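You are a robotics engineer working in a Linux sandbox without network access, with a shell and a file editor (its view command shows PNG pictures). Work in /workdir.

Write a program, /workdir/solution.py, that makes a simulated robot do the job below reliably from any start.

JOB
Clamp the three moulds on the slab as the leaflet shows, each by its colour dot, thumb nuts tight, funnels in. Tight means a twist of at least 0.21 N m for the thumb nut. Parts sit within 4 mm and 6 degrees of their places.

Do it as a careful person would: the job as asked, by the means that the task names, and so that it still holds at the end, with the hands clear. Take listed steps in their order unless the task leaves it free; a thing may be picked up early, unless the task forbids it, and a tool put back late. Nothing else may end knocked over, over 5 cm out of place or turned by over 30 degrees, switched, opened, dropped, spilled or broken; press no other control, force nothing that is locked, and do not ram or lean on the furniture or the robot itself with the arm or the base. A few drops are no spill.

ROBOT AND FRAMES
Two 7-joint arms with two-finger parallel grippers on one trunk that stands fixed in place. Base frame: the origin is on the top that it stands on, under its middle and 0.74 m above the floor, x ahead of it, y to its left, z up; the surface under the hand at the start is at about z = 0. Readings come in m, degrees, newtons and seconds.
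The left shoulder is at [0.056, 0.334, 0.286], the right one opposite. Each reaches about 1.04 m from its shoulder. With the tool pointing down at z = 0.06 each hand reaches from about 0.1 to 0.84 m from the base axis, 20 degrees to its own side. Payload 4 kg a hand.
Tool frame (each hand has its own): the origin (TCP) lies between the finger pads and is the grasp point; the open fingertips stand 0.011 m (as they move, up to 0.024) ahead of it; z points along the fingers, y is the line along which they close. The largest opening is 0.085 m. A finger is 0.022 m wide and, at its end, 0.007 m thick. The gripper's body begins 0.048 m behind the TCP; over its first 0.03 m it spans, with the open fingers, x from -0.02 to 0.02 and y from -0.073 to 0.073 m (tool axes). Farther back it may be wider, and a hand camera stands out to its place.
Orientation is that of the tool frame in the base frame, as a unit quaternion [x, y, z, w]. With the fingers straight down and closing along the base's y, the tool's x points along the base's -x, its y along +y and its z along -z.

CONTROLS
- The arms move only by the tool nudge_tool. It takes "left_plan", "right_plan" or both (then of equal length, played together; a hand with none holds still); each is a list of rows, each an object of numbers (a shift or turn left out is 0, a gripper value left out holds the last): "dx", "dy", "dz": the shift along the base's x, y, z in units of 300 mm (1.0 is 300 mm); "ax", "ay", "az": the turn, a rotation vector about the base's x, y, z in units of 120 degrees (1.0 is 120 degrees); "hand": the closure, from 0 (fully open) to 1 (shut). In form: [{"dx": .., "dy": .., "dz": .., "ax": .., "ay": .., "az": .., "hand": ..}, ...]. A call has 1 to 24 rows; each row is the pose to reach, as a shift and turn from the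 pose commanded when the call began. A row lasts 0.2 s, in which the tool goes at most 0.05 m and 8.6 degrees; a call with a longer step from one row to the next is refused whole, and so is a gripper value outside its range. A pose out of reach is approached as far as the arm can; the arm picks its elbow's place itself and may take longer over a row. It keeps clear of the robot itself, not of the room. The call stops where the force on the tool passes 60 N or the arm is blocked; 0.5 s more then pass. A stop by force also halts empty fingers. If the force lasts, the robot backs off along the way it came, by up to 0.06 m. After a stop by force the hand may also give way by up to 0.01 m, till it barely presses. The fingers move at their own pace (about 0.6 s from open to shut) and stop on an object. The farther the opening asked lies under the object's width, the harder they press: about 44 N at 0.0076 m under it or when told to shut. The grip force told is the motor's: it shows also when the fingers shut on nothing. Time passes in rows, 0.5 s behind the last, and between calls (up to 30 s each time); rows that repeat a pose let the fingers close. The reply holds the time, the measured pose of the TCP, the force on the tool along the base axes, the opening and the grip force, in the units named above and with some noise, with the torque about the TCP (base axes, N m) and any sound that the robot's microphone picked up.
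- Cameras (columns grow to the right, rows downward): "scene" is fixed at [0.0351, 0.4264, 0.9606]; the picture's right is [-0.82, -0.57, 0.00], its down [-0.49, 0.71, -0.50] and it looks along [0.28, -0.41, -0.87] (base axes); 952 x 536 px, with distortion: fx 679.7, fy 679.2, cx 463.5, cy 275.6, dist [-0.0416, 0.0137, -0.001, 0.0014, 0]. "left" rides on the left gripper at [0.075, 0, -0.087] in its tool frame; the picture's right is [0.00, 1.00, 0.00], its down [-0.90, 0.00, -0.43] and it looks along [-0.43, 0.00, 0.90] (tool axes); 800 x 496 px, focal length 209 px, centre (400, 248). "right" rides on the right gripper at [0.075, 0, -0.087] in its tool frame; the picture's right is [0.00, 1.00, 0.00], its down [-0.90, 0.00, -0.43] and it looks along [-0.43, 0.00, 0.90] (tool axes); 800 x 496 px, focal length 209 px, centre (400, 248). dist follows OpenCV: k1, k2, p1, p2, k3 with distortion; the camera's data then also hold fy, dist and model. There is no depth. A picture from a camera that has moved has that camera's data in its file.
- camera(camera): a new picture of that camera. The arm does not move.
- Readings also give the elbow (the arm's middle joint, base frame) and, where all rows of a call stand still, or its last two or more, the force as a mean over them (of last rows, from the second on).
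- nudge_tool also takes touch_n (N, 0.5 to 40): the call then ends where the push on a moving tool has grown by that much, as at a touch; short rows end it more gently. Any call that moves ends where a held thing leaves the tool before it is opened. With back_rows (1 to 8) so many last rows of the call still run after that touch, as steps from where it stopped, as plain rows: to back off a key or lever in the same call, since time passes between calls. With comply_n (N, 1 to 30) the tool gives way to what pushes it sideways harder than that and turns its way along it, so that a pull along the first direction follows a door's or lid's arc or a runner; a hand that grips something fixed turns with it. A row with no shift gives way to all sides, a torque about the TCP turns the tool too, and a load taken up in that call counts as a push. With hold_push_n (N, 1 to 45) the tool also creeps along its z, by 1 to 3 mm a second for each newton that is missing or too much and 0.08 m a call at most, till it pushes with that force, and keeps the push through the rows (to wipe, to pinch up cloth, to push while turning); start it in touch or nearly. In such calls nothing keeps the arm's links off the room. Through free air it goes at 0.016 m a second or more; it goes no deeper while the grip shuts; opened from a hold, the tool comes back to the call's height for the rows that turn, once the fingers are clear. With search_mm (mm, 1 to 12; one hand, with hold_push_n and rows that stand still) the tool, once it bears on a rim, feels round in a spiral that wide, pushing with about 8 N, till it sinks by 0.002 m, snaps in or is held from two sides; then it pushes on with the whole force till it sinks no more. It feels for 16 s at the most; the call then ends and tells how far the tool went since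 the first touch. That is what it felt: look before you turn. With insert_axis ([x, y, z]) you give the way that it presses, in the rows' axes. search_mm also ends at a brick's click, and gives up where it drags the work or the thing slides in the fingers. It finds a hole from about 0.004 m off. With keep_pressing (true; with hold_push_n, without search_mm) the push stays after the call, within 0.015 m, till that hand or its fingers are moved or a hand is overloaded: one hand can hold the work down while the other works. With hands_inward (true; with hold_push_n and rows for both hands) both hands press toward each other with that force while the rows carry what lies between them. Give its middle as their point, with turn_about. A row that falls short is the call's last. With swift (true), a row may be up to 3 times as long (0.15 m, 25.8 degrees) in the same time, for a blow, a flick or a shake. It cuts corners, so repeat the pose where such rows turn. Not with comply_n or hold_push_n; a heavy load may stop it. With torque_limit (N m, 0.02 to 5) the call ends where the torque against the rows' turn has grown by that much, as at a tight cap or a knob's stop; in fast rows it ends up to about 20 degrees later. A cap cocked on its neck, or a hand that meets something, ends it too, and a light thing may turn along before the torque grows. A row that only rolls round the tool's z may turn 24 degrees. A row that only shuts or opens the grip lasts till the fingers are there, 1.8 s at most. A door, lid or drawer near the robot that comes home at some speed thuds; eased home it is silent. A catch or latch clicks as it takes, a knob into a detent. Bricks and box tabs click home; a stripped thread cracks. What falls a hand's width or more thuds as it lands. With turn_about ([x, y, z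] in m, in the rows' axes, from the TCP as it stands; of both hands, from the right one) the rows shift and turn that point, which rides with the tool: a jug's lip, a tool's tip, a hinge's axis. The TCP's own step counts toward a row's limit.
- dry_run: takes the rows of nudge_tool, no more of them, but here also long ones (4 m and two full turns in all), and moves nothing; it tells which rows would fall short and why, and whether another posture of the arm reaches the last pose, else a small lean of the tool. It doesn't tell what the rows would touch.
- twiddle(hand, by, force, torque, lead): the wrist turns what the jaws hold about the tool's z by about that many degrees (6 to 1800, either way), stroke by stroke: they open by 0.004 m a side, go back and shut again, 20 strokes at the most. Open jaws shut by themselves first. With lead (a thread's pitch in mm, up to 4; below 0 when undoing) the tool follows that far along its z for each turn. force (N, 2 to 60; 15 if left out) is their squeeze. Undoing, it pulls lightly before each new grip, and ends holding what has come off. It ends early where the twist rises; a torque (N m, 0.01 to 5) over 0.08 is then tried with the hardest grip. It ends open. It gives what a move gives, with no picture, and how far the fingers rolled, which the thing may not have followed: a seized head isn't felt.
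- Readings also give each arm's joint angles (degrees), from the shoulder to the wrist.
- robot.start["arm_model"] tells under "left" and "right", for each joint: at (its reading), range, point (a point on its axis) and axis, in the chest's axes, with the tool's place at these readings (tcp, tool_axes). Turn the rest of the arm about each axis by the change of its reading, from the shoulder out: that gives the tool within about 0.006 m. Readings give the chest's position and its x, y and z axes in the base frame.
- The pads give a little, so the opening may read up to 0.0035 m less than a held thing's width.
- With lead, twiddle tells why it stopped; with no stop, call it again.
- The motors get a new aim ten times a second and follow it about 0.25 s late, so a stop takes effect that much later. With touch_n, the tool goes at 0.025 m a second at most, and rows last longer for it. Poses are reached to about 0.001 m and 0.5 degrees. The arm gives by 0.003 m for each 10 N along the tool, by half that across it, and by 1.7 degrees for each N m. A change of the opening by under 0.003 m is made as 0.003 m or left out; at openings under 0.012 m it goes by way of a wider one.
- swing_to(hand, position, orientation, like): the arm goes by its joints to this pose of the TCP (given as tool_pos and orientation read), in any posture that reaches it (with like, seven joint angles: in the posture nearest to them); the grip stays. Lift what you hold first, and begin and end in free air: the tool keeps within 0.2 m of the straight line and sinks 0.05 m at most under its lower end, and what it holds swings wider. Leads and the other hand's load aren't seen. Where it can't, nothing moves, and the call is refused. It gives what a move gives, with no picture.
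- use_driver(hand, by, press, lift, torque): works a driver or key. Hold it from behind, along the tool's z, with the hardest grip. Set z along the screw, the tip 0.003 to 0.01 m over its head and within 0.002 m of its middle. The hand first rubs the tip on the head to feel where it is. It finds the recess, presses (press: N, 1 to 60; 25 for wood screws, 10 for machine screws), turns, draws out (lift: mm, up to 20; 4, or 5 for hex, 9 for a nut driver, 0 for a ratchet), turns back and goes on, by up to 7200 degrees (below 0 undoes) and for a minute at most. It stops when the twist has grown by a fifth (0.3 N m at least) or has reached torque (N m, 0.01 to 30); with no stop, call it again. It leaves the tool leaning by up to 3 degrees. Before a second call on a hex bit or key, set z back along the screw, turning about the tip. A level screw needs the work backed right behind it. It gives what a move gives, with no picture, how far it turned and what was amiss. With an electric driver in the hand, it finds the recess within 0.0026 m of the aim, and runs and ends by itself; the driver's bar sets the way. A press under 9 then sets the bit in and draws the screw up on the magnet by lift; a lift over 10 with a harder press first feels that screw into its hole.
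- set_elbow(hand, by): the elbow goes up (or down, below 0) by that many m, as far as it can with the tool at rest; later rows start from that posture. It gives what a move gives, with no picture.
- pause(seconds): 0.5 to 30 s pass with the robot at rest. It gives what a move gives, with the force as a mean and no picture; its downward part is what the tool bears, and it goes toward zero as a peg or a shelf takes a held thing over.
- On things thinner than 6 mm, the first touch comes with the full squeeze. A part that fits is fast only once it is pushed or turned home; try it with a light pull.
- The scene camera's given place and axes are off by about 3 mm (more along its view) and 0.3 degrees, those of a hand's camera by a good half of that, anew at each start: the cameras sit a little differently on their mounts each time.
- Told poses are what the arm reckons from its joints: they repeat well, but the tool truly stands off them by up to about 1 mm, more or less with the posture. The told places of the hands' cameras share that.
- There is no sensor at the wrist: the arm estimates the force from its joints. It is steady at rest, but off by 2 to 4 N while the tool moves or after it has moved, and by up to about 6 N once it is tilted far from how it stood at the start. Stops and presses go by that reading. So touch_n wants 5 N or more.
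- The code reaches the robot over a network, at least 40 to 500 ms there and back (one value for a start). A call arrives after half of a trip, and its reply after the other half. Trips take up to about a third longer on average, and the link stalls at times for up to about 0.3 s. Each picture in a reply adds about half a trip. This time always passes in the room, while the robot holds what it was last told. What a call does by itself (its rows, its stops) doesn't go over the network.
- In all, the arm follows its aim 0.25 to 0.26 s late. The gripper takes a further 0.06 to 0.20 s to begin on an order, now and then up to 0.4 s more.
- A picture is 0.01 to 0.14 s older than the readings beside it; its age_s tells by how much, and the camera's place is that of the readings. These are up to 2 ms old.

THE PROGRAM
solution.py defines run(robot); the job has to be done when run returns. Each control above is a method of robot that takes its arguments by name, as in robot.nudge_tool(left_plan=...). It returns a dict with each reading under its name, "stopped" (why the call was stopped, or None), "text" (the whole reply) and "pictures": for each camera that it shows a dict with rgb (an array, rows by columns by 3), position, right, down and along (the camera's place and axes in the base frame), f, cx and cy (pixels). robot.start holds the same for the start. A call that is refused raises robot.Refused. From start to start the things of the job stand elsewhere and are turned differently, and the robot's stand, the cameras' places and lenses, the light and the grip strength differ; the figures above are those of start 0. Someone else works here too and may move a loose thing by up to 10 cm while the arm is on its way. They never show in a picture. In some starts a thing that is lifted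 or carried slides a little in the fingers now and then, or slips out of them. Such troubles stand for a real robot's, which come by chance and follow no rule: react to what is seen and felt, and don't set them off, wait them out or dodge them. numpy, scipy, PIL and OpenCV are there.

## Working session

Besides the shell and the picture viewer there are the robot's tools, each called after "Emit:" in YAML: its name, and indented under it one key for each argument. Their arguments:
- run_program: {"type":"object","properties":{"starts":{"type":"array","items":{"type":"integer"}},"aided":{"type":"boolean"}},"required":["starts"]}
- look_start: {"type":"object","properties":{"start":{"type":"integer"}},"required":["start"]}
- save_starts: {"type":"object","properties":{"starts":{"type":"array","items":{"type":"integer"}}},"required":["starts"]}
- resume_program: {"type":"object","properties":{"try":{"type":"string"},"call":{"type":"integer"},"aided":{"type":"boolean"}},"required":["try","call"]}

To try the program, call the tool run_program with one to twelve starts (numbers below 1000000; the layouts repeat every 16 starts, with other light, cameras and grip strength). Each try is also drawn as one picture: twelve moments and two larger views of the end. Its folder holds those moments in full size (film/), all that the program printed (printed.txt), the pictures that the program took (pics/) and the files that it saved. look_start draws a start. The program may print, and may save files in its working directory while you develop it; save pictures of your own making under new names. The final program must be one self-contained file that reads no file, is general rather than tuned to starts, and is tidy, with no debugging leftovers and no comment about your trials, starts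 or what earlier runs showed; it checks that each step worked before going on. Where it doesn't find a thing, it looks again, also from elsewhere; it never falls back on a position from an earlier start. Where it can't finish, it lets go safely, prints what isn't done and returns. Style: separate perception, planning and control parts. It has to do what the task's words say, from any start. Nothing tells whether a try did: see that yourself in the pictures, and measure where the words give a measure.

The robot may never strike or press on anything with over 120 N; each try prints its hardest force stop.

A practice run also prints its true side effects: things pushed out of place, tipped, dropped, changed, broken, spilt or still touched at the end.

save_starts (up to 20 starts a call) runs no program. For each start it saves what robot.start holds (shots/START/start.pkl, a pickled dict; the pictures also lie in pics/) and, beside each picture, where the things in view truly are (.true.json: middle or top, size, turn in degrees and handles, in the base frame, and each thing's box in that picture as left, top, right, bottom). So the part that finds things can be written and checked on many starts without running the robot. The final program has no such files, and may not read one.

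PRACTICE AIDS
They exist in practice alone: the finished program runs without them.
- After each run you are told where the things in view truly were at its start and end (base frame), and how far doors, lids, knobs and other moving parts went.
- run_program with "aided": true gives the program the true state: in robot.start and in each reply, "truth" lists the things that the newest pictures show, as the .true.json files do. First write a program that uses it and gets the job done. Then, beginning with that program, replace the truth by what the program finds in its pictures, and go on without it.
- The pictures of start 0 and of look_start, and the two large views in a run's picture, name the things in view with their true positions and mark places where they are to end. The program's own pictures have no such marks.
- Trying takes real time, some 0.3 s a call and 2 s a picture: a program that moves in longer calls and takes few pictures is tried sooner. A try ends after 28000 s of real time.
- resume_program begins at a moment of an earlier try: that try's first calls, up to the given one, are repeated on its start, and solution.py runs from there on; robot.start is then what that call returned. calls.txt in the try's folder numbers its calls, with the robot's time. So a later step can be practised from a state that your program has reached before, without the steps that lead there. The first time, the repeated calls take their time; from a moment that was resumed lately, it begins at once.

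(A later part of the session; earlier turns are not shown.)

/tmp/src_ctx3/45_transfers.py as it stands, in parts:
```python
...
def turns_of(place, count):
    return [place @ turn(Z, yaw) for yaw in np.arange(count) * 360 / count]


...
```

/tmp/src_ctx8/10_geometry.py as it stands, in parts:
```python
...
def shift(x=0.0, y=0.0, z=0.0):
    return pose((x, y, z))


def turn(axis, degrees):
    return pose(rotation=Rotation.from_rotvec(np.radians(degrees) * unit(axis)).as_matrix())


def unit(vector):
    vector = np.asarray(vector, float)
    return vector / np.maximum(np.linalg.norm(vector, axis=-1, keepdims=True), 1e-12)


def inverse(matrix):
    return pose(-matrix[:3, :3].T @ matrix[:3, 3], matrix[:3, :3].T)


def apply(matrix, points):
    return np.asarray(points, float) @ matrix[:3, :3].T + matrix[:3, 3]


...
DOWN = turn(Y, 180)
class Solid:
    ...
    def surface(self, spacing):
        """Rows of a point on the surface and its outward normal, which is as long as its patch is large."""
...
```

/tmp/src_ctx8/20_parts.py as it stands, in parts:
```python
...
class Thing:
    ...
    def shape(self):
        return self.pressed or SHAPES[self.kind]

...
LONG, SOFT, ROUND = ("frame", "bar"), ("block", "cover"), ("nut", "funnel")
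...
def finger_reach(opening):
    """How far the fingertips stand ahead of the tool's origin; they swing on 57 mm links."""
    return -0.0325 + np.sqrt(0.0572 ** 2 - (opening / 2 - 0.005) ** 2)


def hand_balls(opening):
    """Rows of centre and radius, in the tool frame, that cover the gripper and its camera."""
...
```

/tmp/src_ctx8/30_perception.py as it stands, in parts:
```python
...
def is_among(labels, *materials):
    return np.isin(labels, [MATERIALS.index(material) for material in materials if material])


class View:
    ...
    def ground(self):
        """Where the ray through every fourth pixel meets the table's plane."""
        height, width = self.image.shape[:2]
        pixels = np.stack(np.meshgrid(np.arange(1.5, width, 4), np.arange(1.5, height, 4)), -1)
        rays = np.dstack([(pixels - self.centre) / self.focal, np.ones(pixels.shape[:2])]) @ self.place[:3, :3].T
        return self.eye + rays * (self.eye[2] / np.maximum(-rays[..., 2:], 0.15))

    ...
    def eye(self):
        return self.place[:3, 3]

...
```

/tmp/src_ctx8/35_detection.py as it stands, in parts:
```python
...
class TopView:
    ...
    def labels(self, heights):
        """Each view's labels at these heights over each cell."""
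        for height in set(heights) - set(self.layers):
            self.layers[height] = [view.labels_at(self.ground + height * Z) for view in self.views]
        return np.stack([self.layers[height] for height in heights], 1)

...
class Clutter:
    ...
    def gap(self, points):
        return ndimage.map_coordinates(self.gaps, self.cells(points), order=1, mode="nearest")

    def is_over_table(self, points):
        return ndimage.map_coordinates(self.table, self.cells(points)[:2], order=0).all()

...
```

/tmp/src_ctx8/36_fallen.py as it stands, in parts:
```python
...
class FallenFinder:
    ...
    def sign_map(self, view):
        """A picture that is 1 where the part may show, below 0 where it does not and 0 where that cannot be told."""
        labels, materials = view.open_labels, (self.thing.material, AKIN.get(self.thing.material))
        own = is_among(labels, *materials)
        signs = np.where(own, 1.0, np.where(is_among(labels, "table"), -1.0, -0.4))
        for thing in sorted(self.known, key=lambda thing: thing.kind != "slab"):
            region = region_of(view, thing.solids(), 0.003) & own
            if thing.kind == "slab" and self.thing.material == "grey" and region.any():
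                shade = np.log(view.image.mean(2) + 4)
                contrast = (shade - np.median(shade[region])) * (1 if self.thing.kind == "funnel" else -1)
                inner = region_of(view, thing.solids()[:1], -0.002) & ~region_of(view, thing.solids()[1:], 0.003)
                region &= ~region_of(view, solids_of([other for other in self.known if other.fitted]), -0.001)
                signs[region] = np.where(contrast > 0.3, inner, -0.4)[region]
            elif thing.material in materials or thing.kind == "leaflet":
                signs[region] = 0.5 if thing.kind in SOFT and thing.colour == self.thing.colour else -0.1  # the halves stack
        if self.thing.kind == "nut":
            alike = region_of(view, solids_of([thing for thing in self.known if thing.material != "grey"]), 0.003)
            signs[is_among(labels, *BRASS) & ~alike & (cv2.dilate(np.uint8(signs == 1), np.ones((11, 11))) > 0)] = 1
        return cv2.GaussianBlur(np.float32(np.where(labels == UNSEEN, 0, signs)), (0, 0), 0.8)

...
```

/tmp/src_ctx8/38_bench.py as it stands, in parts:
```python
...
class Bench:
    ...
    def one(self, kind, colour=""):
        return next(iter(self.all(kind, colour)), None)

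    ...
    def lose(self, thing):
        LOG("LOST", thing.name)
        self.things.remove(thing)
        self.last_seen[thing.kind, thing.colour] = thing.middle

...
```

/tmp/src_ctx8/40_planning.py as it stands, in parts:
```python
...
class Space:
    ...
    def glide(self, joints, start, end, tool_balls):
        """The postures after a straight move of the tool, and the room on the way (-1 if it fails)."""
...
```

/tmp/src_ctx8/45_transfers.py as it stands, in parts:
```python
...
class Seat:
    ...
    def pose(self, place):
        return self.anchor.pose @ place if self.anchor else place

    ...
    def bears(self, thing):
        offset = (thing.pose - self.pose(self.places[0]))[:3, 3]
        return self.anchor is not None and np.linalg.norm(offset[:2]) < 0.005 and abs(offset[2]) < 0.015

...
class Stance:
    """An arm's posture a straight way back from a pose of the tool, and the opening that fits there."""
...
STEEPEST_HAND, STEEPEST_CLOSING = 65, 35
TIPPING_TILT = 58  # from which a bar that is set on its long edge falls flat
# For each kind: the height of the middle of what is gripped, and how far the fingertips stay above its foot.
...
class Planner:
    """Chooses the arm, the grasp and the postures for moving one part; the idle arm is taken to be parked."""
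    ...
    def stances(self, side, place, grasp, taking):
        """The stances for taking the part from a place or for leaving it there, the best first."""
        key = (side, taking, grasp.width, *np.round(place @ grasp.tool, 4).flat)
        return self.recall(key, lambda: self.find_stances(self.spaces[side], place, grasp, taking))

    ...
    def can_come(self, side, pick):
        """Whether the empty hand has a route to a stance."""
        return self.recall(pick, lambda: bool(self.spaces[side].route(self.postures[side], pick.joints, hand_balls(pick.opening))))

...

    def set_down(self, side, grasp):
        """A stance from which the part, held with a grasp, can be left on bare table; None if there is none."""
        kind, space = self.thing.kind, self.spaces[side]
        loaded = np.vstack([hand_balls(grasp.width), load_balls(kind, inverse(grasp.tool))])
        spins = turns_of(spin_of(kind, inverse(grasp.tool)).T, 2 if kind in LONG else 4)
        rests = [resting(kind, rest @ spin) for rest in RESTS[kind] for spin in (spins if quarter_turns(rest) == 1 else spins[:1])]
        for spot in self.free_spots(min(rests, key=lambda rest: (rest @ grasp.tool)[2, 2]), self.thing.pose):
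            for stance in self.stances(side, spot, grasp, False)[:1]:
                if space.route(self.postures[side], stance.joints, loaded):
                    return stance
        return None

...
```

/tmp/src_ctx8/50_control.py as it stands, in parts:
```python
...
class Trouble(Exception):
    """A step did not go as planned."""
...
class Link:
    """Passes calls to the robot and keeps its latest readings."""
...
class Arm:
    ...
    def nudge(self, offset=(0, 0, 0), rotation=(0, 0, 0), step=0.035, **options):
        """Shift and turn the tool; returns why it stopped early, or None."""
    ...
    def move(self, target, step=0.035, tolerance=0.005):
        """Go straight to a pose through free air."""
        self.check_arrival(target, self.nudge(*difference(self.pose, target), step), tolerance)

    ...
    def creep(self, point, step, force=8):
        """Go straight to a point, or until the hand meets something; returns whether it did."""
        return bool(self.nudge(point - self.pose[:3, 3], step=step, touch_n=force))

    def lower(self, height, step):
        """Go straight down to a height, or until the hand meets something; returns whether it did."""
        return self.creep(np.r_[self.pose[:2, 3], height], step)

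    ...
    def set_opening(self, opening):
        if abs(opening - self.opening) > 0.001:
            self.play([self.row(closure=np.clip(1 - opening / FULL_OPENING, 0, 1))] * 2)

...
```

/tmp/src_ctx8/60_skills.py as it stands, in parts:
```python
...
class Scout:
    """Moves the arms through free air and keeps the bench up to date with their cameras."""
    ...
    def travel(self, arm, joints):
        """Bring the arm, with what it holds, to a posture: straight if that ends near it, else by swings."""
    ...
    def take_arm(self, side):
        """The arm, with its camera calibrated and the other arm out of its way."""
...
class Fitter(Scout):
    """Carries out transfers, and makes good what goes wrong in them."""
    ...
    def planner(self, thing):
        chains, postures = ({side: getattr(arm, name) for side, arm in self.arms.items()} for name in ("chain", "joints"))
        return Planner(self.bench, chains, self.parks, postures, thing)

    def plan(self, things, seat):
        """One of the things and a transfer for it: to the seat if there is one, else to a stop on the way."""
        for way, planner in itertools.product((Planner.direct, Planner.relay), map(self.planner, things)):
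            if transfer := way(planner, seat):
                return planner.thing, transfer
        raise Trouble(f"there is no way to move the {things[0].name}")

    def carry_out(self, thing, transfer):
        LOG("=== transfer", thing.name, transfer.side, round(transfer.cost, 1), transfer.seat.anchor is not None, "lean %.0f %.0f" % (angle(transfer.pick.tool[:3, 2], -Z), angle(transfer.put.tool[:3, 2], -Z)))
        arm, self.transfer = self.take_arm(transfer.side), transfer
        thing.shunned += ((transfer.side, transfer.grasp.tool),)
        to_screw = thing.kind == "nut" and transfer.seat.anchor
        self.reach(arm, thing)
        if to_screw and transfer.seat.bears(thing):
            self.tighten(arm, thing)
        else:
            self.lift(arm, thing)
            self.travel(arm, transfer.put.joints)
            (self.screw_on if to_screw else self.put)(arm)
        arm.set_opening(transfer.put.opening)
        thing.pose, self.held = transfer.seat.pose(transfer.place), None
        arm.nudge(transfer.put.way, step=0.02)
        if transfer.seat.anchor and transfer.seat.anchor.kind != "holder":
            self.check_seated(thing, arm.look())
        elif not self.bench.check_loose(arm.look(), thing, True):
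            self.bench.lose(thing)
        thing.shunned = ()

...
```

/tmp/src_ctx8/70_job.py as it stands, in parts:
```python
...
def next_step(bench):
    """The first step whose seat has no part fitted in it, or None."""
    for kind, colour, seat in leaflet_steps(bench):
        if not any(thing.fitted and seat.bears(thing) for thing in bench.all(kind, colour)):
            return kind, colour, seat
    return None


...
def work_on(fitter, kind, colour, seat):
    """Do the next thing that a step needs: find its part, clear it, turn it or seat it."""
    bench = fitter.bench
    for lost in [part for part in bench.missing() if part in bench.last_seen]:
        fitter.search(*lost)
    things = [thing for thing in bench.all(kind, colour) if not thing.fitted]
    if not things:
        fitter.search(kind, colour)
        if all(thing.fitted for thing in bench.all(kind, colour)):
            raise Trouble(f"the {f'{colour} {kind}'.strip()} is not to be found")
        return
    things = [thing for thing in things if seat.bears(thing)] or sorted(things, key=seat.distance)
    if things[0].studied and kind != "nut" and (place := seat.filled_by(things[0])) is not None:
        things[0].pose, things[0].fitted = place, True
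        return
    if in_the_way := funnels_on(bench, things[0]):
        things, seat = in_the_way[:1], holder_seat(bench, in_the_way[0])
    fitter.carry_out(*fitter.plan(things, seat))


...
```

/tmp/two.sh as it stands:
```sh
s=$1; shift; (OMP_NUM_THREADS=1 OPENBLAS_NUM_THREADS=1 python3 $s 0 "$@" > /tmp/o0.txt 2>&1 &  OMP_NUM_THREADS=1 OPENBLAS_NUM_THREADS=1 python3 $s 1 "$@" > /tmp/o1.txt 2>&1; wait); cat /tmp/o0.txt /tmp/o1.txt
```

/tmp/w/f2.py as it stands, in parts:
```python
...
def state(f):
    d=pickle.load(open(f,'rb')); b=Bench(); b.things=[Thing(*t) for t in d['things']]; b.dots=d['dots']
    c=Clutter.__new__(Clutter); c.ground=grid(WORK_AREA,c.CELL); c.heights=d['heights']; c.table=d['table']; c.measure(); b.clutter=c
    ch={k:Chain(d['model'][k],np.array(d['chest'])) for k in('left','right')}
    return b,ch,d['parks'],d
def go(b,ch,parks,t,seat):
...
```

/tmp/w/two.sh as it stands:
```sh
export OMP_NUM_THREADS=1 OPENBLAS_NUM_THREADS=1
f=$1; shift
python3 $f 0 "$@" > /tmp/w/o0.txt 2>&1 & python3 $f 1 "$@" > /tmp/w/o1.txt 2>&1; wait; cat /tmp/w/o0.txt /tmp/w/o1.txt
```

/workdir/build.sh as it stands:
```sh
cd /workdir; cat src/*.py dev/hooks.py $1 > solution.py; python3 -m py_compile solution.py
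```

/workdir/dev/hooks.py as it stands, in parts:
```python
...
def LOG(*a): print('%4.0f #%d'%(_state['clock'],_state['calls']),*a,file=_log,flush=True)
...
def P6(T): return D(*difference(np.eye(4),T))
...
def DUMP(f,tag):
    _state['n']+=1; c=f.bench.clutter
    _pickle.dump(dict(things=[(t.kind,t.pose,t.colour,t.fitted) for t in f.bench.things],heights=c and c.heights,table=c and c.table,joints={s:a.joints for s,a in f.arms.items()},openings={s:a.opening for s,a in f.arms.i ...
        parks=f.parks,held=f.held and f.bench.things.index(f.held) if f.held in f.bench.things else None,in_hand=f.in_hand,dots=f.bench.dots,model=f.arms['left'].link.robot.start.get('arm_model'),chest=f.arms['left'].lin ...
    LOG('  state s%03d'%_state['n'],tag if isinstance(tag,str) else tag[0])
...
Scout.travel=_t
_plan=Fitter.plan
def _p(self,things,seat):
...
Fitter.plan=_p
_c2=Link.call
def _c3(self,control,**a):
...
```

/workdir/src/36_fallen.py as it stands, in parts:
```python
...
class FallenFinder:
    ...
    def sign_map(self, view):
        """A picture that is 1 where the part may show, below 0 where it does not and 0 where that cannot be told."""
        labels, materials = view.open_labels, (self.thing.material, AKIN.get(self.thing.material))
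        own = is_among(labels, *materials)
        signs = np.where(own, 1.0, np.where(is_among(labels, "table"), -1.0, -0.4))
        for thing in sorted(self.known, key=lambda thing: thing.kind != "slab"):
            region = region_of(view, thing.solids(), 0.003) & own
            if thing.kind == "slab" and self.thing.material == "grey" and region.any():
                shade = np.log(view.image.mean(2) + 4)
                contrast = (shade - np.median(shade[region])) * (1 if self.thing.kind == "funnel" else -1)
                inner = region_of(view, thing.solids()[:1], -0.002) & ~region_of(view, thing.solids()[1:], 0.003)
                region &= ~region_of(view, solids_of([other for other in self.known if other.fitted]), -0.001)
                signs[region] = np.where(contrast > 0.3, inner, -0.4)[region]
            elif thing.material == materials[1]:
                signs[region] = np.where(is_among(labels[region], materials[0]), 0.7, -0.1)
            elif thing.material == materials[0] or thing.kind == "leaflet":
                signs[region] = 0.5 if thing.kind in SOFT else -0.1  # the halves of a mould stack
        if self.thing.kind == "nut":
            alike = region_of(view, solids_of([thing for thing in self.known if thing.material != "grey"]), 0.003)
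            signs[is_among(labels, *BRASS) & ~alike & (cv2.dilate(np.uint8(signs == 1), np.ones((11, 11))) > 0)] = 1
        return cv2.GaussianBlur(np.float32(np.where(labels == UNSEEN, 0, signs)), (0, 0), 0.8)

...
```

View /tmp/a.png

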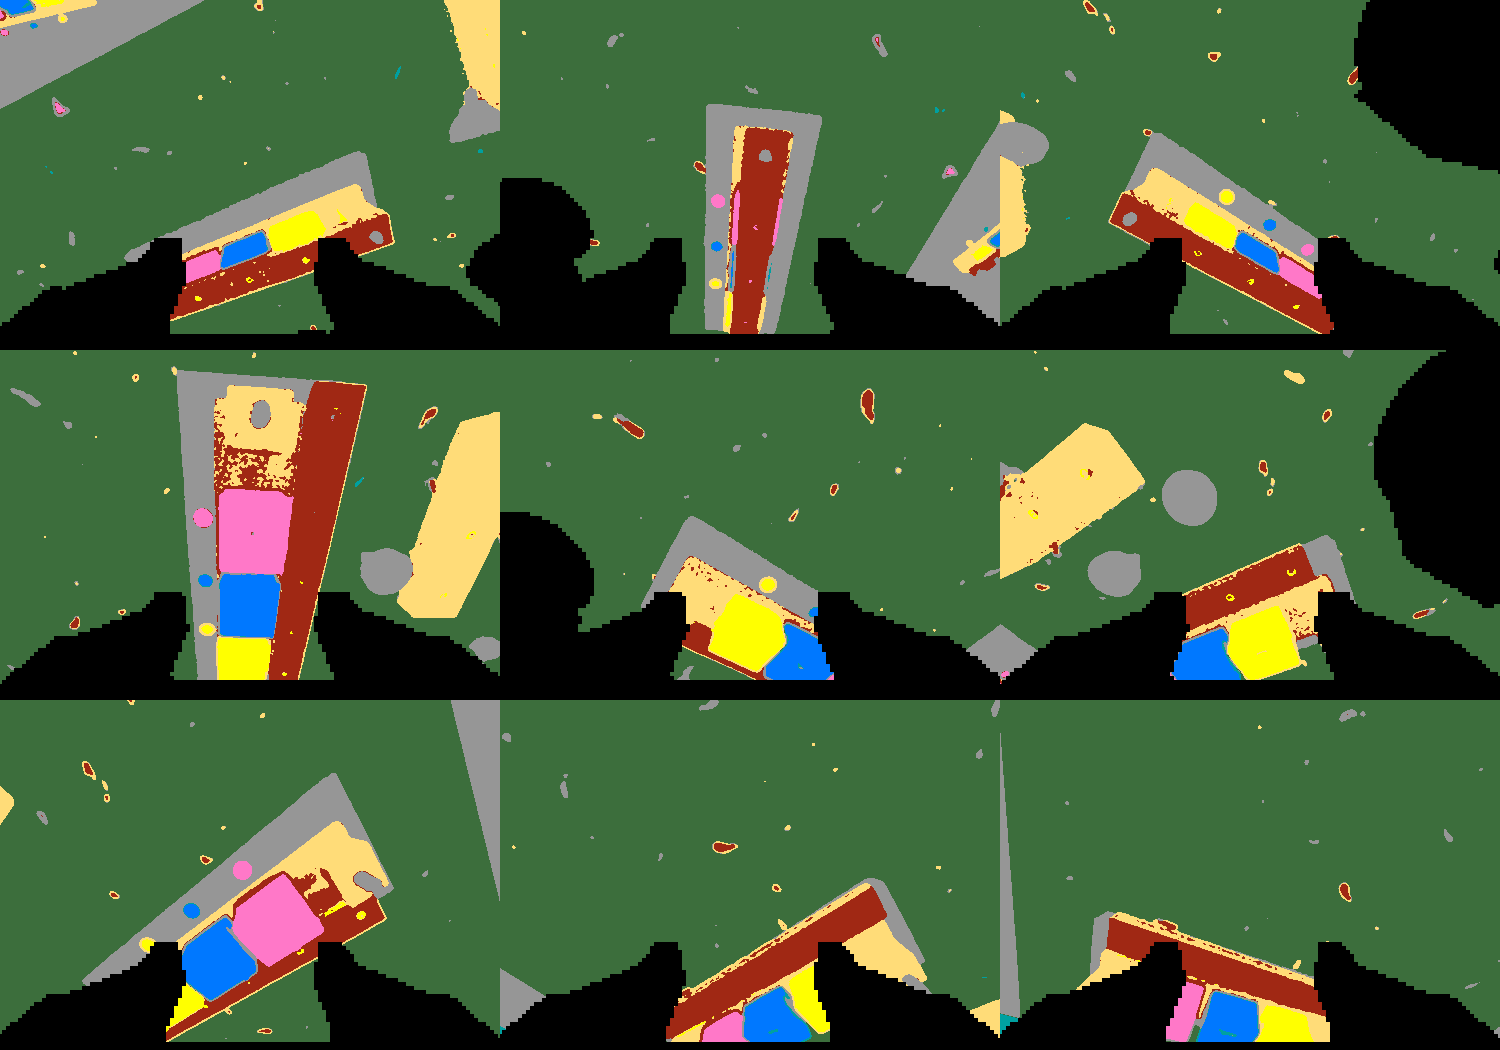

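```bash
cd /workdir; python3 - <<'E'
p='src/36_fallen.py'; s=open(p).read()
old='''            elif thing.material == materials[1]:
                signs[region] = np.where(is_among(labels[region], materials[0]), 0.7, -0.1)
            elif thing.material == materials[0] or thing.kind == "leaflet":
                signs[region] = 0.5 if thing.kind in SOFT else -0.1  # the halves of a mould stack
'''
new='''            elif thing.material in materials or thing.kind == "leaflet":
                may_be_under = thing.kind in SOFT or thing.material == materials[1]
                signs[region] = np.where(may_be_under & is_among(labels[region], materials[0]), 0.5, -0.1)
'''
assert old in s; open(p,'w').write(s.replace(old,new))

p='src/45_transfers.py'; s=open(p).read()
old='''    def set_down(self, side, grasp):
'''
new='''    def shoves(self):
        """Level pushes that run the part into nothing, each with the point to push at; those to freer ground come first."""
        place, options = self.thing.pose, []
        points, level = apply(place, self.thing.shape.surface[:, :3]), place[:3, np.abs(place[2, :3]).argmin()]
        for quarter in turns_of(np.eye(4), 4):
            push = SHOVE * unit(apply(quarter, level * [1, 1, 0]))
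            gaps = np.min([obstacle.gap(points + np.linspace(0 * Z, push, 6)[:, None]) for obstacle in self.obstacles], 0)
            if gaps.min() > min(gaps[0].min(), 0) - 0.003 and self.bench.clutter.is_over_table(points + 1.5 * push):
                behind = points @ unit(push)
                options.append((np.minimum(gaps[-1], 0.03).mean(), push, points[behind < behind.min() + 0.003].mean(0)))
        return [option[1:] for option in sorted(options, key=lambda option: -option[0])]

    def shove(self):
        """For a part that the fingers cannot get round: a side, a stance of shut fingers beside the part and a push."""
        balls = hand_balls(0.0)
        for (push, point), (side, space) in itertools.product(self.shoves(), self.spaces.items()):
            tip = pose(point - 0.019 * unit(push) - 0.002 * Z) @ turn(Z, np.degrees(np.arctan2(push[1], push[0])))
            for tool in turns_of(tip, 4) @ DOWN @ shift(z=-finger_reach(0.0)):
                way = (self.CARRY_HEIGHT - point[2]) * Z
                for joints, cost in zip(*space.stances(tool, balls, way)):
                    low = space.glide(joints[None], pose(way) @ tool, tool, balls)[0]
                    stance = Stance(joints, tool, way, 0.0, cost, way, joints)
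                    if space.glide(low, tool, pose(push) @ tool, balls)[1][0] > 0 and self.can_come(side, stance):
                        return side, stance, push
        return None

    def set_down(self, side, grasp):
'''
assert old in s; s=s.replace(old,new)
old='''TIPPING_TILT = 58'''
s=s.replace(old,'''SHOVE = 0.06  # how far the fingers go to push a part clear
TIPPING_TILT = 58''',1)
open(p,'w').write(s)

p='src/60_skills.py'; s=open(p).read()
old='''        raise Trouble(f"there is no way to move the {things[0].name}")
'''
new='''        if not things[0].studied or not (shove := self.planner(things[0]).shove()):
            raise Trouble(f"there is no way to move the {things[0].name}")
'''
E
grep -n "studied" src/*.py; sed -n 200,320p src/35_detection.py; cat src/38_bench.py
```

```text
src/20_parts.py:224:    studied: bool = False  # its pose comes from close looks from several sides
src/36_fallen.py:9:        self.thing = Thing(kind, np.eye(4), colour, studied=True)
src/38_bench.py:127:        if fit.agreement < (SURE_AGREEMENT.get(thing.kind, POOR_AGREEMENT) if trusted and not thing.studied else POOR_AGREEMENT):
src/70_job.py:63:    if things[0].studied and kind != "nut" and (place := seat.filled_by(things[0])) is not None:
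                 for yaw, back in itertools.product(range(0, 360, 15), (0.002, 0.007))]
        solids = solids_of([thing for thing in self.things if distance(thing.pose, place) < 0.2])
        scores = 0
        for model, weight in ((body, 1), (beyond, -0.4)):
            points = np.array([apply(guess, model) for guess in poses])
            shown = np.array([view.shows(points.reshape(-1, 3), solids, -0.001).reshape(points.shape[:2]) for view in self.views])
            grey = is_among([view.labels_at(points) for view in self.views], "grey")
            scores += weight * (grey & shown).sum((0, 2)) / (shown.sum((0, 2)) + 1)
        chosen = []
        for index in np.argsort(-scores):
            if scores[index] > 0.45 and all(angle(poses[index][:3, 2], other[:3, 2]) > 35 for other in chosen):
                chosen.append(poses[index])
        return [Thing("funnel", guess) for guess in chosen[:3]]

    def has_its_shade(self, thing):
        """A nut is much darker than the table in places, and a funnel is lighter in places."""
        size = thing.shape.size
        body = np.vstack([circle(share * size[0] / 2, 24) + height * size[2] * Z for share, height in ((0.1, 1), (0.7, 0.7), (0.94, 0.97))])
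        body, around = apply(thing.pose, body), circle(0.035, 24) + thing.middle * [1, 1, 0]
        views = nearest_views(self.views, thing, (), 3)
        if thing.kind == "nut":
            return any(view.shades(body).min() < np.median(view.shades(around)) - 0.4 for view in views)
        return np.percentile(views[0].shades(body), 85) > np.percentile(views[0].shades(around), 30) + 0.1


def read_dots(views, slab):
    """The colours of the slab's dots along its x, or None if they do not show as three different ones."""
    colours = []
    for station in STATIONS:
        points = apply(slab.pose, circle(0.003, 8) + (station, DOT_Y, SLAB_TOP))
        labels = np.array([view.labels_at(points[None]) for view in views])
        votes = [is_among(labels, colour).sum() for colour in COLOURS]
        colours.append(COLOURS[np.argmax(votes)] if max(votes) > 3 else None)
    return colours if set(colours) == set(COLOURS) else None


class Clutter:
    """Whatever else stands on the table: the space over covered ground that no view has seen through."""

    CELL, LEVELS = 0.01, np.arange(0, 0.41, 0.01)
    TALLEST = 0.28

    def __init__(self, views, things, former=None):
        ground = grid(WORK_AREA, self.CELL)
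        covered, empty = np.zeros(ground.shape[:2], bool), np.zeros(ground.shape[:2] + self.LEVELS.shape, bool)
        for view in views:
            labels = self.unexplained(view, things)
            covered |= view.labels_at(ground, labels) == 1
            for index in np.flatnonzero(self.LEVELS < view.eye[2] - 0.05):
                empty[..., index] |= view.labels_at(ground + self.LEVELS[index] * Z, labels) == 0
        table = np.zeros(covered.shape, np.uint8)
        patches = ndimage.label(ndimage.binary_opening(empty[..., 0], np.ones((4, 4))))[0]
        bare = (patches > 0) & np.isin(patches, patches[np.linalg.norm(ground - (0.35, 0, 0), axis=2) < 0.35])
        if bare.any():
            cv2.fillConvexPoly(table, cv2.convexHull(np.argwhere(bare)[:, ::-1].astype(np.int32)), 1)
        self.ground, self.empty, self.table = ground, empty, table > 0
        heights = np.where(~empty & (self.LEVELS <= self.TALLEST), self.LEVELS, 0).max(2)
        if former:
            self.table |= former.table
            covered |= former.heights >= 0
            heights = np.where(former.heights >= 0, np.minimum(heights, former.heights), heights)
        covered = ndimage.binary_opening(covered & ~empty[..., 0] & self.table, np.ones((3, 3)))
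        self.heights = np.where(covered, heights, -1.0)
        self.measure()

    def find_leaflet(self, views):
        """The leaflet, as the leaning board that best fills the largest covered patch, or None."""
        patches, count = ndimage.label(self.heights >= 0)
        sizes = np.bincount(patches.ravel(), minlength=2)[1:]
        if sizes.max() * self.CELL ** 2 < 0.04:
            return None
        spots = self.ground[patches == sizes.argmax() + 1]
        middle, sides, turned = cv2.minAreaRect(np.float32(spots[:, :2]))
        spots = spots[np.linalg.norm(spots[:, :2] - middle, axis=1) < 0.08]
        across, up = np.linspace(-0.2, 0.2, 17), np.linspace(0.005, 0.3, 12)
        board = apply(LEAFLET_BOARD, [(x, y, 0) for x in across for y in up[[0, 5, 11]]] + [(x, y, 0) for x in across[::16] for y in up])
        fringe = apply(LEAFLET_BOARD, [(x, 0.005, 0.012) for x in across] + [(x * 1.11, y, 0) for x in across[::16] for y in up])
        results = []
        for facing in turned + 90 * (sides[1] > sides[0]) + np.array([0, 180]):
            places = [pose(spot) @ turn(Z, facing + aside) for aside in range(-12, 13, 2) for spot in spots]
            filled, clear = (ndimage.map_coordinates(self.empty, self.cells(np.array([apply(place, points) for place in places])),
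                                                     order=0, mode="nearest").mean(1) for points in (board, fringe))
            scores = clear - 2 * filled
            merit, leaflet = confirm(views, Thing("leaflet", places[scores.argmax()]), [], spread_of(6, 6, 1, 0.2, 0.2, 2))
            results.append((merit + scores.max(), leaflet))
        merit, leaflet = max(results, key=lambda result: result[0])
        return leaflet if merit > 1 else None

    @staticmethod
    def unexplained(view, things):
        """A picture of 0 for the table, 1 for anything unknown and UNSEEN for the robot and the parts."""
        other = cv2.morphologyEx(np.uint8(~is_among(view.labels, "table")), cv2.MORPH_OPEN, np.ones((4, 4)))
        known = (view.open_labels == UNSEEN) | region_of(view, solids_of(things), 0.006, 0.05)
        return np.where(known, np.uint8(UNSEEN), other)

    def measure(self):
        filled = self.LEVELS <= self.heights[..., None]
        self.gaps = ndimage.distance_transform_edt(~filled) * self.CELL - 0.008 if filled.any() else np.ones(filled.shape)

    def cells(self, points):
        return np.moveaxis((points - self.ground[0, 0]) / self.CELL, -1, 0)

    def gap(self, points):
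        return ndimage.map_coordinates(self.gaps, self.cells(points), order=1, mode="nearest")

    def is_over_table(self, points):
        return ndimage.map_coordinates(self.table, self.cells(points)[:2], order=0).all()

    def forget(self, thing):
        """Take out what has turned out to be a part."""
        part = thing.bounds().gap(self.ground + thing.middle[2] * Z) < 0.03
        if (self.heights[part] >= 0).any():
            self.heights[part] = -1.0
            self.measure()


# ============================================================================
# Perception: keeping track of the parts
# ============================================================================

PARTS = ([(kind, "") for kind in ("slab", "frame", "bar", "holder", "nut", "nut", "funnel", "funnel", "funnel")]
         + [(kind, colour) for kind in ("block", "cover") for colour in COLOURS])


def area_about(point, reach):
    return [span(2 * reach, middle) for middle in point[:2]]


class Bench:
    """Where the parts are, as last seen."""

    def __init__(self):
        self.things, self.clutter, self.dots, self.last_seen = [], None, None, {}

    def all(self, kind, colour=""):
        return [thing for thing in self.things if (thing.kind, thing.colour) == (kind, colour)]

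    def one(self, kind, colour=""):
        return next(iter(self.all(kind, colour)), None)

    def loose(self):
        return [thing for thing in self.things if not thing.fitted and thing.kind not in ("leaflet", "slab")]

    def missing(self):
        wanted = list(PARTS)
        for thing in self.things:
            if (thing.kind, thing.colour) in wanted:
                wanted.remove((thing.kind, thing.colour))
        return wanted

    def near(self, place, reach, *without):
        """The solids of the things within reach of a point."""
        return solids_of([thing for thing in self.things if np.linalg.norm(thing.middle - place)
                          < reach + thing.shape.size[0] / 2], *without)

    def add(self, thing):
        thing.pose = self.at_rest(thing, thing.pose)
        self.things.append(thing)
        if self.clutter:
            self.clutter.forget(thing)

    def lose(self, thing):
        LOG("LOST", thing.name)
        self.things.remove(thing)
        self.last_seen[thing.kind, thing.colour] = thing.middle

    def at_rest(self, thing, place):
        """A fitted pose, set upright on what bears the part if it is nearly so."""
        middle, corners = apply(place, thing.shape.size[2] / 2 * Z), thing.shape.corners
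        heights = supports_under(middle, self.things) if thing.kind == "funnel" else [0]
        level = shift(*middle[:2], min(heights, key=lambda height: abs(height - place[2, 3]))) @ turn(Z, yaw_of(place))
        return level if np.abs(apply(level, corners) - apply(place, corners))[:, 2].max() < 0.005 else place

    # Stock taking

    def find_missing(self, views, area=WORK_AREA):
        """Look for missing parts in their usual ways to lie; returns those found."""
        found = Finder(views, area, self.things).find(self.missing())
        for thing in found:
            self.add(thing)
        slab = self.one("slab")
        for flip in (0, 180) if slab and not self.dots else ():
            if dots := read_dots(views, replace(slab, pose=slab.pose @ turn(Z, flip))):
                self.dots, slab.pose = dots, slab.pose @ turn(Z, flip)
                break
        return found

    def recheck(self, views):
        """Follow the slab if it has moved, and give up the loose parts that these views do not show in their places."""
        if slab := self.one("slab"):
            self.follow_slab(views, slab)
        for thing in self.loose():
            others = [other for other in self.things if other is not thing]
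            if confirm(views, thing, others, spread_of(3, 3, 1, 0.2, 0.2, 2))[0] < POOR_AGREEMENT:
                self.lose(thing)

    def follow_slab(self, views, slab):
        """Find the slab again, with all that is fitted on it, where it was or not far from there."""
        yaws = yaw_of(slab.pose) + np.arange(-60, 61, 3)
        places = TopView(views, area_about(slab.middle, 0.35)).match(None, (0.003, 0.018), slab.shape.solids, yaws, 4)
        results = []
        for place in [slab.pose] + [place for place in places if distance(place, slab.pose) < 0.16]:
            others = [replace(thing, pose=place @ inverse(slab.pose) @ thing.pose) if thing.fitted else thing
                      for thing in self.things if thing is not slab]
            results.append((*confirm(views, replace(slab, pose=place), others, spread_of(5, 5, 1, 0.2, 0.2, 2)), others))
        merit, found, others = max(results, key=lambda result: result[0] - distance(result[1].pose, slab.pose))
        LOG("follow slab", [(round(m, 2), D(*difference(slab.pose, t.pose))) for m, t, _ in results])
        if merit > GOOD_AGREEMENT + 0.1:
            solids = solids_of(others)
            self.move_slab(fit_outline(nearest_views(views, found, solids, 3), found, solids, spread_of(3, 3, 0.3, 0.1, 0.1, 1)).pose)
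            self.clutter.forget(slab)

    def map_clutter(self, views):
        if not self.one("leaflet") and (leaflet := Clutter(views, self.things).find_leaflet(views)):
            self.add(leaflet)
        self.clutter = Clutter(views, self.things, self.clutter)

    def move_slab(self, place):
        slab = self.one("slab")
        motion = shift(*place[:2, 3]) @ turn(Z, yaw_of(place)) @ inverse(slab.pose)
        for thing in [slab] + [thing for thing in self.things if thing.fitted]:
            thing.pose = motion @ thing.pose

    # Close looks

    def measure(self, view, thing, place, spread):
        """Fit a thing to one view, starting from a pose."""
        solids = self.near((view.eye + thing.middle) / 2, 0.2, thing)
        starts = [place @ turn(Z, spin) for spin in ((0, 20, 40) if thing.kind == "nut" else (0,))]
        return max((fit_outline([view], replace(thing, pose=start), solids, spread) for start in starts), key=lambda fit: fit.agreement)

    def check_loose(self, view, thing, trusted):
        """Fit a loose part anew; returns whether it is there, or None if too little of it shows."""
        is_long = thing.shape.size[0] > 0.1
        if tilt_of(thing.pose) < 0.01:
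            spread = spread_of(4, 4, 0.7, 0.2, 0.2, 0.2 if thing.kind == "funnel" else 2 if is_long else 6)
        else:
            spread = spread_of(3, 3, 1.5, 1, 1, 1.5) if is_long else spread_of(3.5, 3.5, 2, 4, 4, 8)
        fit = self.measure(view, thing, thing.pose, spread)
        if fit.points < 0.6 * len(thing.shape.outline(apply(inverse(thing.pose), view.eye))) and not (trusted and fit.points > 25):
            return None
        LOG("loose", thing.name, "%.2f" % fit.agreement, fit.points, round(tilt_of(fit.pose))) if trusted else None
        if fit.agreement < (SURE_AGREEMENT.get(thing.kind, POOR_AGREEMENT) if trusted and not thing.studied else POOR_AGREEMENT):
            return False
        if trusted or (fit.agreement > CLOSE_AGREEMENT and fit.errors[:2].max() < 0.001):
            thing.pose = self.at_rest(thing, fit.pose)
        return not trusted or self.shows_its_face(view, thing)

    def shows_its_face(self, view, thing):
        """Whether a part that seems to be upright is not upside down, nor the other half of its mould."""
        if quarter_turns(thing.pose) or right_way_up([view], thing) is thing:
            return True
        if thing.kind == "block" and hollowness([view], thing, 0.003) > 0:
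            for half in [half for half in self.loose() if half.colour == thing.colour]:
                self.lose(half)
                self.add(Thing("cover" if half.kind == "block" else "block", half.pose, half.colour))
        return False

    def review(self, view, focus):
        """Check the loose parts about one of them, and look for any that has gone; returns whether that one showed."""
        around = [thing for thing in self.loose() if np.linalg.norm(thing.middle - focus.middle) < 0.15 + thing.shape.size[0] / 2]
        there = {thing: self.check_loose(view, thing, thing is focus) for thing in sorted(around, key=lambda t: -t.shape.size[0])}
        gone = [thing for thing in self.things if there.get(thing) is False]
        for thing in gone:
            self.lose(thing)
        if any(tilt_of(thing.pose) < 1 for thing in gone):
            for thing in self.find_missing([view], area_about(focus.middle, 0.25)):
                if thing in self.things and self.check_loose(view, thing, True) is False and thing in self.things:
                    self.lose(thing)
        return bool(there[focus])

    def sight(self, view, anchor):
        """The pose of the thing that takes a part, as this view shows it; None if it is not there."""
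        slab, motion, shown = self.one("slab"), np.eye(4), False
        steps = [(slab, 2.5)] if anchor is slab or anchor.fitted else []
        steps += [(anchor, 1 if anchor.fitted else 2.5)] if anchor is not slab else []
        for thing, play in steps:
            spread = spread_of(play, play, 0.5, 0.08, 0.08, min(play / thing.shape.size[0] / 10, 2))
            fit = self.measure(view, thing, motion @ thing.pose, spread)
            LOG("sight", thing.name, "%.2f" % fit.agreement, fit.points, D(*difference(motion @ thing.pose, fit.pose)), (fit.errors * [1e3, 1e3, 1e3, 57, 57, 57]).round(2))
            if fit.points >= 25 and fit.agreement > GOOD_AGREEMENT:
                motion, shown = fit.cautious @ inverse(thing.pose), True
            elif fit.points >= 60 and not shown:
                return None
        return motion @ anchor.pose

    def misfit(self, view, thing):
        """Follow the slab, then tell how far a fitted part is from its place (None if too little shows), and its pose."""
        slab, wanted = self.one("slab"), thing.pose
        if (seen := self.sight(view, slab)) is not None:
            wanted = seen @ inverse(slab.pose) @ wanted
            self.move_slab(seen)
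        lean = min(0.2 / thing.shape.size[0], 3)
        spin = {"nut": 8, "funnel": 0.1}.get(thing.kind, lean)
        fit = self.measure(view, thing, wanted, spread_of(1.5, 1.5, 2.5, lean, lean, spin))
        LOG("after:", thing.name, "%.2f" % fit.agreement, fit.points, D(*difference(wanted, fit.pose)), (fit.errors * [1e3, 1e3, 1e3, 57, 57, 57]).round(2))
        if fit.points < 20 or fit.agreement < SURE_AGREEMENT.get(thing.kind, POOR_AGREEMENT):
            return None if fit.points < 20 else np.inf, thing.pose
        errors = apply(fit.pose, thing.shape.corners) - apply(wanted, thing.shape.corners)
        return max(errors[:, 2].max(), np.linalg.norm(errors.mean(0)[:2])), fit.pose


def estimate_mount(views, slab, solids):
    """How a hand's camera is off its told place, from views of the slab with the hand turned differently."""
    places = [view.place for view in views]
    trial, spread = Thing("slab", slab.pose), np.r_[spread_of(9, 9, 0.01, 0.03, 0.03, 3), spread_of(2, 2, 2, 0.3, 0.3, 0.3)]
    fits = [fit_outline([view], slab, solids, spread_of(5, 5, 2.5, 0.3, 0.3, 1.5)) for view in views]
    drift = np.zeros(12)
    for width in (None, 1.5, 1.0, 0.7, 0.6):
        if width is None:
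            trace = [Trace([view], Thing("slab", fit.pose), solids, 3) for view, fit in zip(views, fits)]
            rates = np.vstack([np.hstack([part.rates(slab.pose), -part.rates(view.place)]) for part, view in zip(trace, views)])
            offsets = np.concatenate([(part.slopes * (part.points - apply(slab.pose @ inverse(fit.pose), part.points))).sum(1)
                                      for part, fit in zip(trace, fits)])
            drift += np.linalg.solve(rates.T @ rates + np.diag(0.16 / spread ** 2), rates.T @ offsets)
        else:
            trace = Trace(views, trial, solids, 4)
            of_camera = np.array([trace.rates(view.place) for view in views])[trace.view_index, np.arange(len(trace.points))]
            drift += trace.solve(np.hstack([trace.rates(slab.pose), -of_camera]), spread, drift, width)[0]
        trial.pose = slab.pose @ twist(drift[:6])
        for view, place in zip(views, places):
            view.place = place @ twist(drift[6:])
    return (twist(drift[6:]), trial.pose) if trace.agreement() > GOOD_AGREEMENT else None
```

```bash
cd /workdir; python3 - <<'E'
p='src/45_transfers.py'; s=open(p).read()
s=s.replace("if gaps.min() > min(gaps[0].min(), 0) - 0.003 and","if gaps.min() > -0.003 and")
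open(p,'w').write(s)
p='src/60_skills.py'; s=open(p).read()
old=s[s.index("    def plan(self, things, seat):"):s.index("    def carry_out(self")]
new='''    def advance(self, things, seat):
        """Bring one of the things to the seat, or else to a stop on the way; failing both, push one to freer ground."""
        planners = [self.planner(thing) for thing in things]
        for way, planner in itertools.product((Planner.direct, Planner.relay), planners):
            if transfer := way(planner, seat):
                self.carry_out(planner.thing, transfer)
                return
        if not seat.bears(things[0]) and (shove := planners[0].shove()):
            self.shove(things[0], *shove)
        raise Trouble(f"there was no way to take the {things[0].name}")

    def shove(self, thing, side, stance, push):
        LOG("=== shove", thing.name, side, push.round(3), P6(stance.tool))
        arm = self.take_arm(side)
        arm.set_opening(0.0)
        self.travel(arm, stance.joints)
        arm.move(shift(z=0.04) @ stance.tool)
        self.bench.lose(thing)
        if not arm.lower(stance.tool[2, 3], 0.003):
            arm.creep(stance.tool[:3, 3] + push, 0.003)
            arm.nudge(-0.005 * unit(push))

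'''
s=s.replace(old,new); open(p,'w').write(s)
p='src/70_job.py'; s=open(p).read()
s=s.replace("fitter.carry_out(*fitter.plan(things, seat))","fitter.advance(things, seat)"); open(p,'w').write(s)
p='dev/hooks.py'; s=open(p).read()
old=s[s.index("_plan=Fitter.plan"):s.index("_c2=Link.call")]
new='''_shove=Planner.shove
def _p(self):
    DUMP(_state['fitter'],'no way for '+self.thing.name); return _shove(self)
Planner.shove=_p
_finit=Scout.__init__
def _fi(self,robot): _state['fitter']=self; _finit(self,robot)
Scout.__init__=_fi
'''
open(p,'w').write(s.replace(old,new))
E
bash build.sh; cat > /tmp/w/g3.py <<'E'
__name__='x'
exec(open('/tmp/w/f2.py').read())
Planner.shove=_shove
part=int(sys.argv[1])
for f in [['260/s069','267/s090'],['266/s080','267/s092']][part]:
    b,ch,parks,d=state('/workdir/runs/022_start%s.pkl'%f); t=b.one('bar'); sl=b.one('slab')
    t0=time.time(); P=Planner(b,ch,parks,dict(parks),t); print(f,P6(inverse(sl.pose)@t.pose),[(p.round(3).tolist(),q.round(3).tolist()) for p,q in P.shoves()])
    r=P.shove(); print(r and (r[0],P6(r[1].tool),r[2]),round(time.time()-t0))
    if r:
        t.pose=pose(r[2]*(0.06-0.012)/0.06)@t.pose; print(go(b,ch,parks,t,next_step(b)[2]))
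E
head -5 /tmp/t7.py; cat dev/lib.py | head -12;  bash /tmp/w/two.sh /tmp/w/g3.py
```

```text
exec(open('/workdir/dev/lib.py').read())
import os
def bench_of(s):
    d=load(s); fn=f'/tmp/bench{s}.pkl'
    if os.path.exists(fn): b=pickle.load(open(fn,'rb'))
import sys, glob, pickle, time; sys.path.insert(0,'/workdir/dev')
for _f in sorted(glob.glob('/workdir/src/*.py')): exec(compile(open(_f).read(),_f,'exec'))
from data import load
LOG=DRAW=lambda *a:None
def D(o,r): return 'd[%s] r[%s]'%(' '.join('%.1f'%v for v in np.array(o)*1e3),' '.join('%.1f'%v for v in r))
def P6(T): return D(*difference(np.eye(4),T))
_run=run
exec(open('/workdir/dev/collect.py').read().split('def run')[0])
def mkview(p,mount=np.eye(4)):
    side=p['cam']; r=p['read']
    tool=pose(r[side+'_tool_pos'],Rotation.from_quat(r[side+'_orientation']).as_matrix())
    place=pose(p['position'],Rotation.from_matrix(np.column_stack([p['right'],p['down'],p['along']])).as_matrix())
Traceback (most recent call last):
  File "/tmp/w/g3.py", line 3, in <module>
    Planner.shove=_shove
                  ^^^^^^
NameError: name '_shove' is not defined
Traceback (most recent call last):
  File "/tmp/w/g3.py", line 3, in <module>
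    Planner.shove=_shove
                  ^^^^^^
NameError: name '_shove' is not defined
```

```bash
cd /workdir; sed -i '/^Planner.shove=_shove/d' /tmp/w/g3.py; bash /tmp/w/two.sh /tmp/w/g3.py
```

```text
260/s069 d[-12.2 48.9 21.6] r[0.5 0.0 -0.2] [([0.06, -0.004, 0.0], [0.143, 0.029, 0.028]), ([-0.06, 0.004, 0.0], [0.419, 0.011, 0.028])]
('left', 'd[437.6 9.5 50.1] r[131.4 123.0 -0.0]', array([-0.05986975,  0.0039513 ,  0.        ])) 1
r w32 at[120, 0, 3] c5.7 l0/0 ->t0 14s; r w32 at[0, 0, 2] c0.8 l0/0 ->t0 1s
267/s090 d[2.6 48.2 21.6] r[0.2 0.7 178.7] [([0.06, -0.0, 0.0], [0.398, 0.2, 0.028]), ([0.0, 0.06, 0.0], [0.414, 0.062, 0.027]), ([-0.0, -0.06, 0.0], [0.415, 0.338, 0.028])]
('left', 'd[414.4 43.3 49.8] r[-180.0 0.0 0.0]', array([3.13077148e-05, 5.99999918e-02, 0.00000000e+00])) 1
l w32 at[120, 0, 3] c4.3 l0/0 ->t0 11s; l w32 at[0, 0, 3] c0.3 l0/0 ->t0 0s
266/s080 d[-9.8 47.5 21.5] r[0.1 -0.1 -179.4] [([0.06, -0.003, 0.0], [0.231, 0.078, 0.028]), ([0.003, 0.06, 0.0], [0.24, -0.06, 0.028]), ([-0.003, -0.06, 0.0], [0.255, 0.215, 0.027])]
('left', 'd[239.1 -79.1 50.1] r[-179.9 4.8 0.0]', array([0.00318371, 0.05991547, 0.        ])) 0
r w32 at[120, 0, 3] c4.5 l0/0 ->t0 12s; r w32 at[0, 0, 3] c0.5 l0/0 ->t0 1s
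267/s092 d[3.5 48.6 21.6] r[0.2 0.7 178.6] [([0.06, -0.0, 0.0], [0.398, 0.2, 0.028]), ([0.0, 0.06, 0.0], [0.414, 0.062, 0.027]), ([-0.0, -0.06, 0.0], [0.415, 0.338, 0.028])]
('left', 'd[414.4 43.3 49.8] r[-180.0 0.0 0.0]', array([3.13077148e-05, 5.99999918e-02, 0.00000000e+00])) 1
l w32 at[120, 0, 3] c4.3 l0/0 ->t0 11s; l w32 at[0, 0, 3] c0.3 l0/0 ->t0 0s
```

```bash
cd /workdir; grep -n "TROUBLE\|INJECT\|BUG\|visit\|state" runs/022_start26[1-4]/log.txt runs/022_start26[89]/log.txt runs/022_start27*/log.txt | cut -c10-230 | sed 's/log.txt//'; grep -n "refused" runs/022_start267/log.txt | cut -c1-300
```

```text
start261/:2:  32 #18 INJECT roll True
start261/:62: 306 #141 INJECT frame 0.0 0
start261/:64: 318 #147 TROUBLE injected slip
start261/:199: 735 #362 INJECT yellow block 9.6 -5
start261/:201: 742 #367 TROUBLE injected slip
start261/:288: 941 #497   state s069 the part slipped out of the fingers
start261/:289: 941 #497 TROUBLE the part slipped out of the fingers
start261/:379:1175 #635 INJECT nut 10.3 2
start261/:381:1184 #640 TROUBLE injected slip
start261/:542:1890 #850 INJECT funnel 7.6 10
start261/:544:1897 #855 TROUBLE injected slip
start262/:2:  29 #19 INJECT roll True
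start262/:84: 312 #156 INJECT pink block 9.4 -2
start262/:86: 319 #161 TROUBLE injected slip
start262/:136: 436 #234 INJECT blue block 8.1 -19
start262/:138: 443 #239 TROUBLE injected slip
start262/:189: 591 #320 INJECT yellow block 0.0 0
start262/:190: 598 #325 TROUBLE injected slip
start262/:240: 740 #404 INJECT pink cover 5.0 13
start262/:241: 747 #409 TROUBLE injected slip
start262/:338: 965 #545 INJECT bar 0.0 0
start262/:339: 976 #551 TROUBLE injected slip
start262/:457:1584 #702 INJECT funnel 0.0 0
start262/:458:1594 #707 TROUBLE injected slip
start263/:2:  33 #18 INJECT roll True
start263/:13:  86 #44   state s003 swing_to was refused: it found no way th
start263/:14:  86 #44 TROUBLE swing_to was refused: it found no way there; nothing moved
start263/:41: 246 #101 INJECT frame 12.9 -3
start263/:43: 253 #106 TROUBLE injected slip
start263/:131: 532 #245 INJECT blue block 6.4 -16
start263/:133: 540 #250 TROUBLE injected slip
start263/:300: 915 #483 INJECT nut 10.4 -6
start263/:302: 922 #488 TROUBLE injected slip
start263/:382:1438 #643 TROUBLE the nut is not to be found
start263/:398:1544 #685 TROUBLE the nut is not to be found
start263/:493:1995 #841 INJECT funnel 12.5 -16
start263/:495:2003 #846 TROUBLE injected slip
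start264/:2:  37 #18 INJECT roll True
start264/:54: 261 #108 TROUBLE the frame is not where it was
start264/:72: 297 #134 INJECT frame 0.0 0
start264/:73: 318 #141 TROUBLE injected slip
start264/:170: 608 #292 INJECT pink cover 0.0 0
start264/:171: 616 #297 TROUBLE injected slip
start264/:198: 696 #339 INJECT blue cover 7.8 10
start264/:200: 704 #344 TROUBLE injected slip
start264/:250: 824 #416 INJECT yellow cover 0.0 0
start264/:251: 831 #421 TROUBLE injected slip
start264/:335:1068 #563 INJECT nut 13.2 -15
start264/:336:1078 #568 TROUBLE injected slip
start268/:20:  90 #52 INJECT frame 0.0 0
start268/:21: 111 #59 TROUBLE injected slip
start268/:49: 258 #108 INJECT pink block 0.0 0
start268/:50: 266 #113 TROUBLE injected slip
start268/:124: 464 #218 INJECT pink cover 0.0 0
start268/:125: 470 #223 TROUBLE injected slip
start268/:175: 601 #299 INJECT yellow cover 0.0 0
start268/:176: 608 #304 TROUBLE injected slip
start268/:295:1216 #461 INJECT funnel 13.2 15
start268/:297:1223 #466 TROUBLE injected slip
start269/:141: 380 #212 INJECT blue cover 3.5 11
start269/:142: 388 #217 TROUBLE injected slip
start269/:192: 517 #288 INJECT yellow cover 2.8 -3
start269/:193: 525 #293 TROUBLE injected slip
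start269/:241: 661 #367 INJECT bar 0.0 0
start269/:242: 672 #373 TROUBLE injected slip
start269/:267: 752 #414 INJECT nut 5.1 16
start269/:269: 761 #419 TROUBLE injected slip
start269/:289: 861 #453 TROUBLE the nut has come off its stud
start269/:290: 864 #455   state s066 the part slipped out of the fingers
start269/:291: 864 #455 visit the part slipped out of the fingers
start269/:353:1215 #543 TROUBLE the nut is not where it was
start270/:70: 269 #125 INJECT blue block 0.0 0
start270/:71: 279 #130 TROUBLE injected slip
start270/:98: 395 #175 INJECT yellow block 0.0 0
start270/:99: 405 #180 TROUBLE injected slip
start270/:131: 511 #223 INJECT pink cover 0.0 0
start270/:132: 519 #228 TROUBLE injected slip
start270/:182: 655 #298 INJECT yellow cover 2.3 13
start270/:184: 665 #303 TROUBLE injected slip
start270/:297:1174 #466 TROUBLE the part slipped out of the fingers
start271/:89: 239 #150 INJECT yellow block 7.9 7
start271/:91: 247 #155 TROUBLE injected slip
start271/:142: 406 #237 INJECT pink cover 10.8 9
start271/:144: 414 #242 TROUBLE injected slip
start271/:352:1116 #545 INJECT nut 8.3 5
start271/:354:1124 #550 TROUBLE injected slip
13:  86 #46   state s003 swing_to was refused: it found no way th
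14:  86 #46 TROUBLE swing_to was refused: it found no way there; nothing moved
15:  88 #47   state s004 swing_to was refused: it found no way th
```

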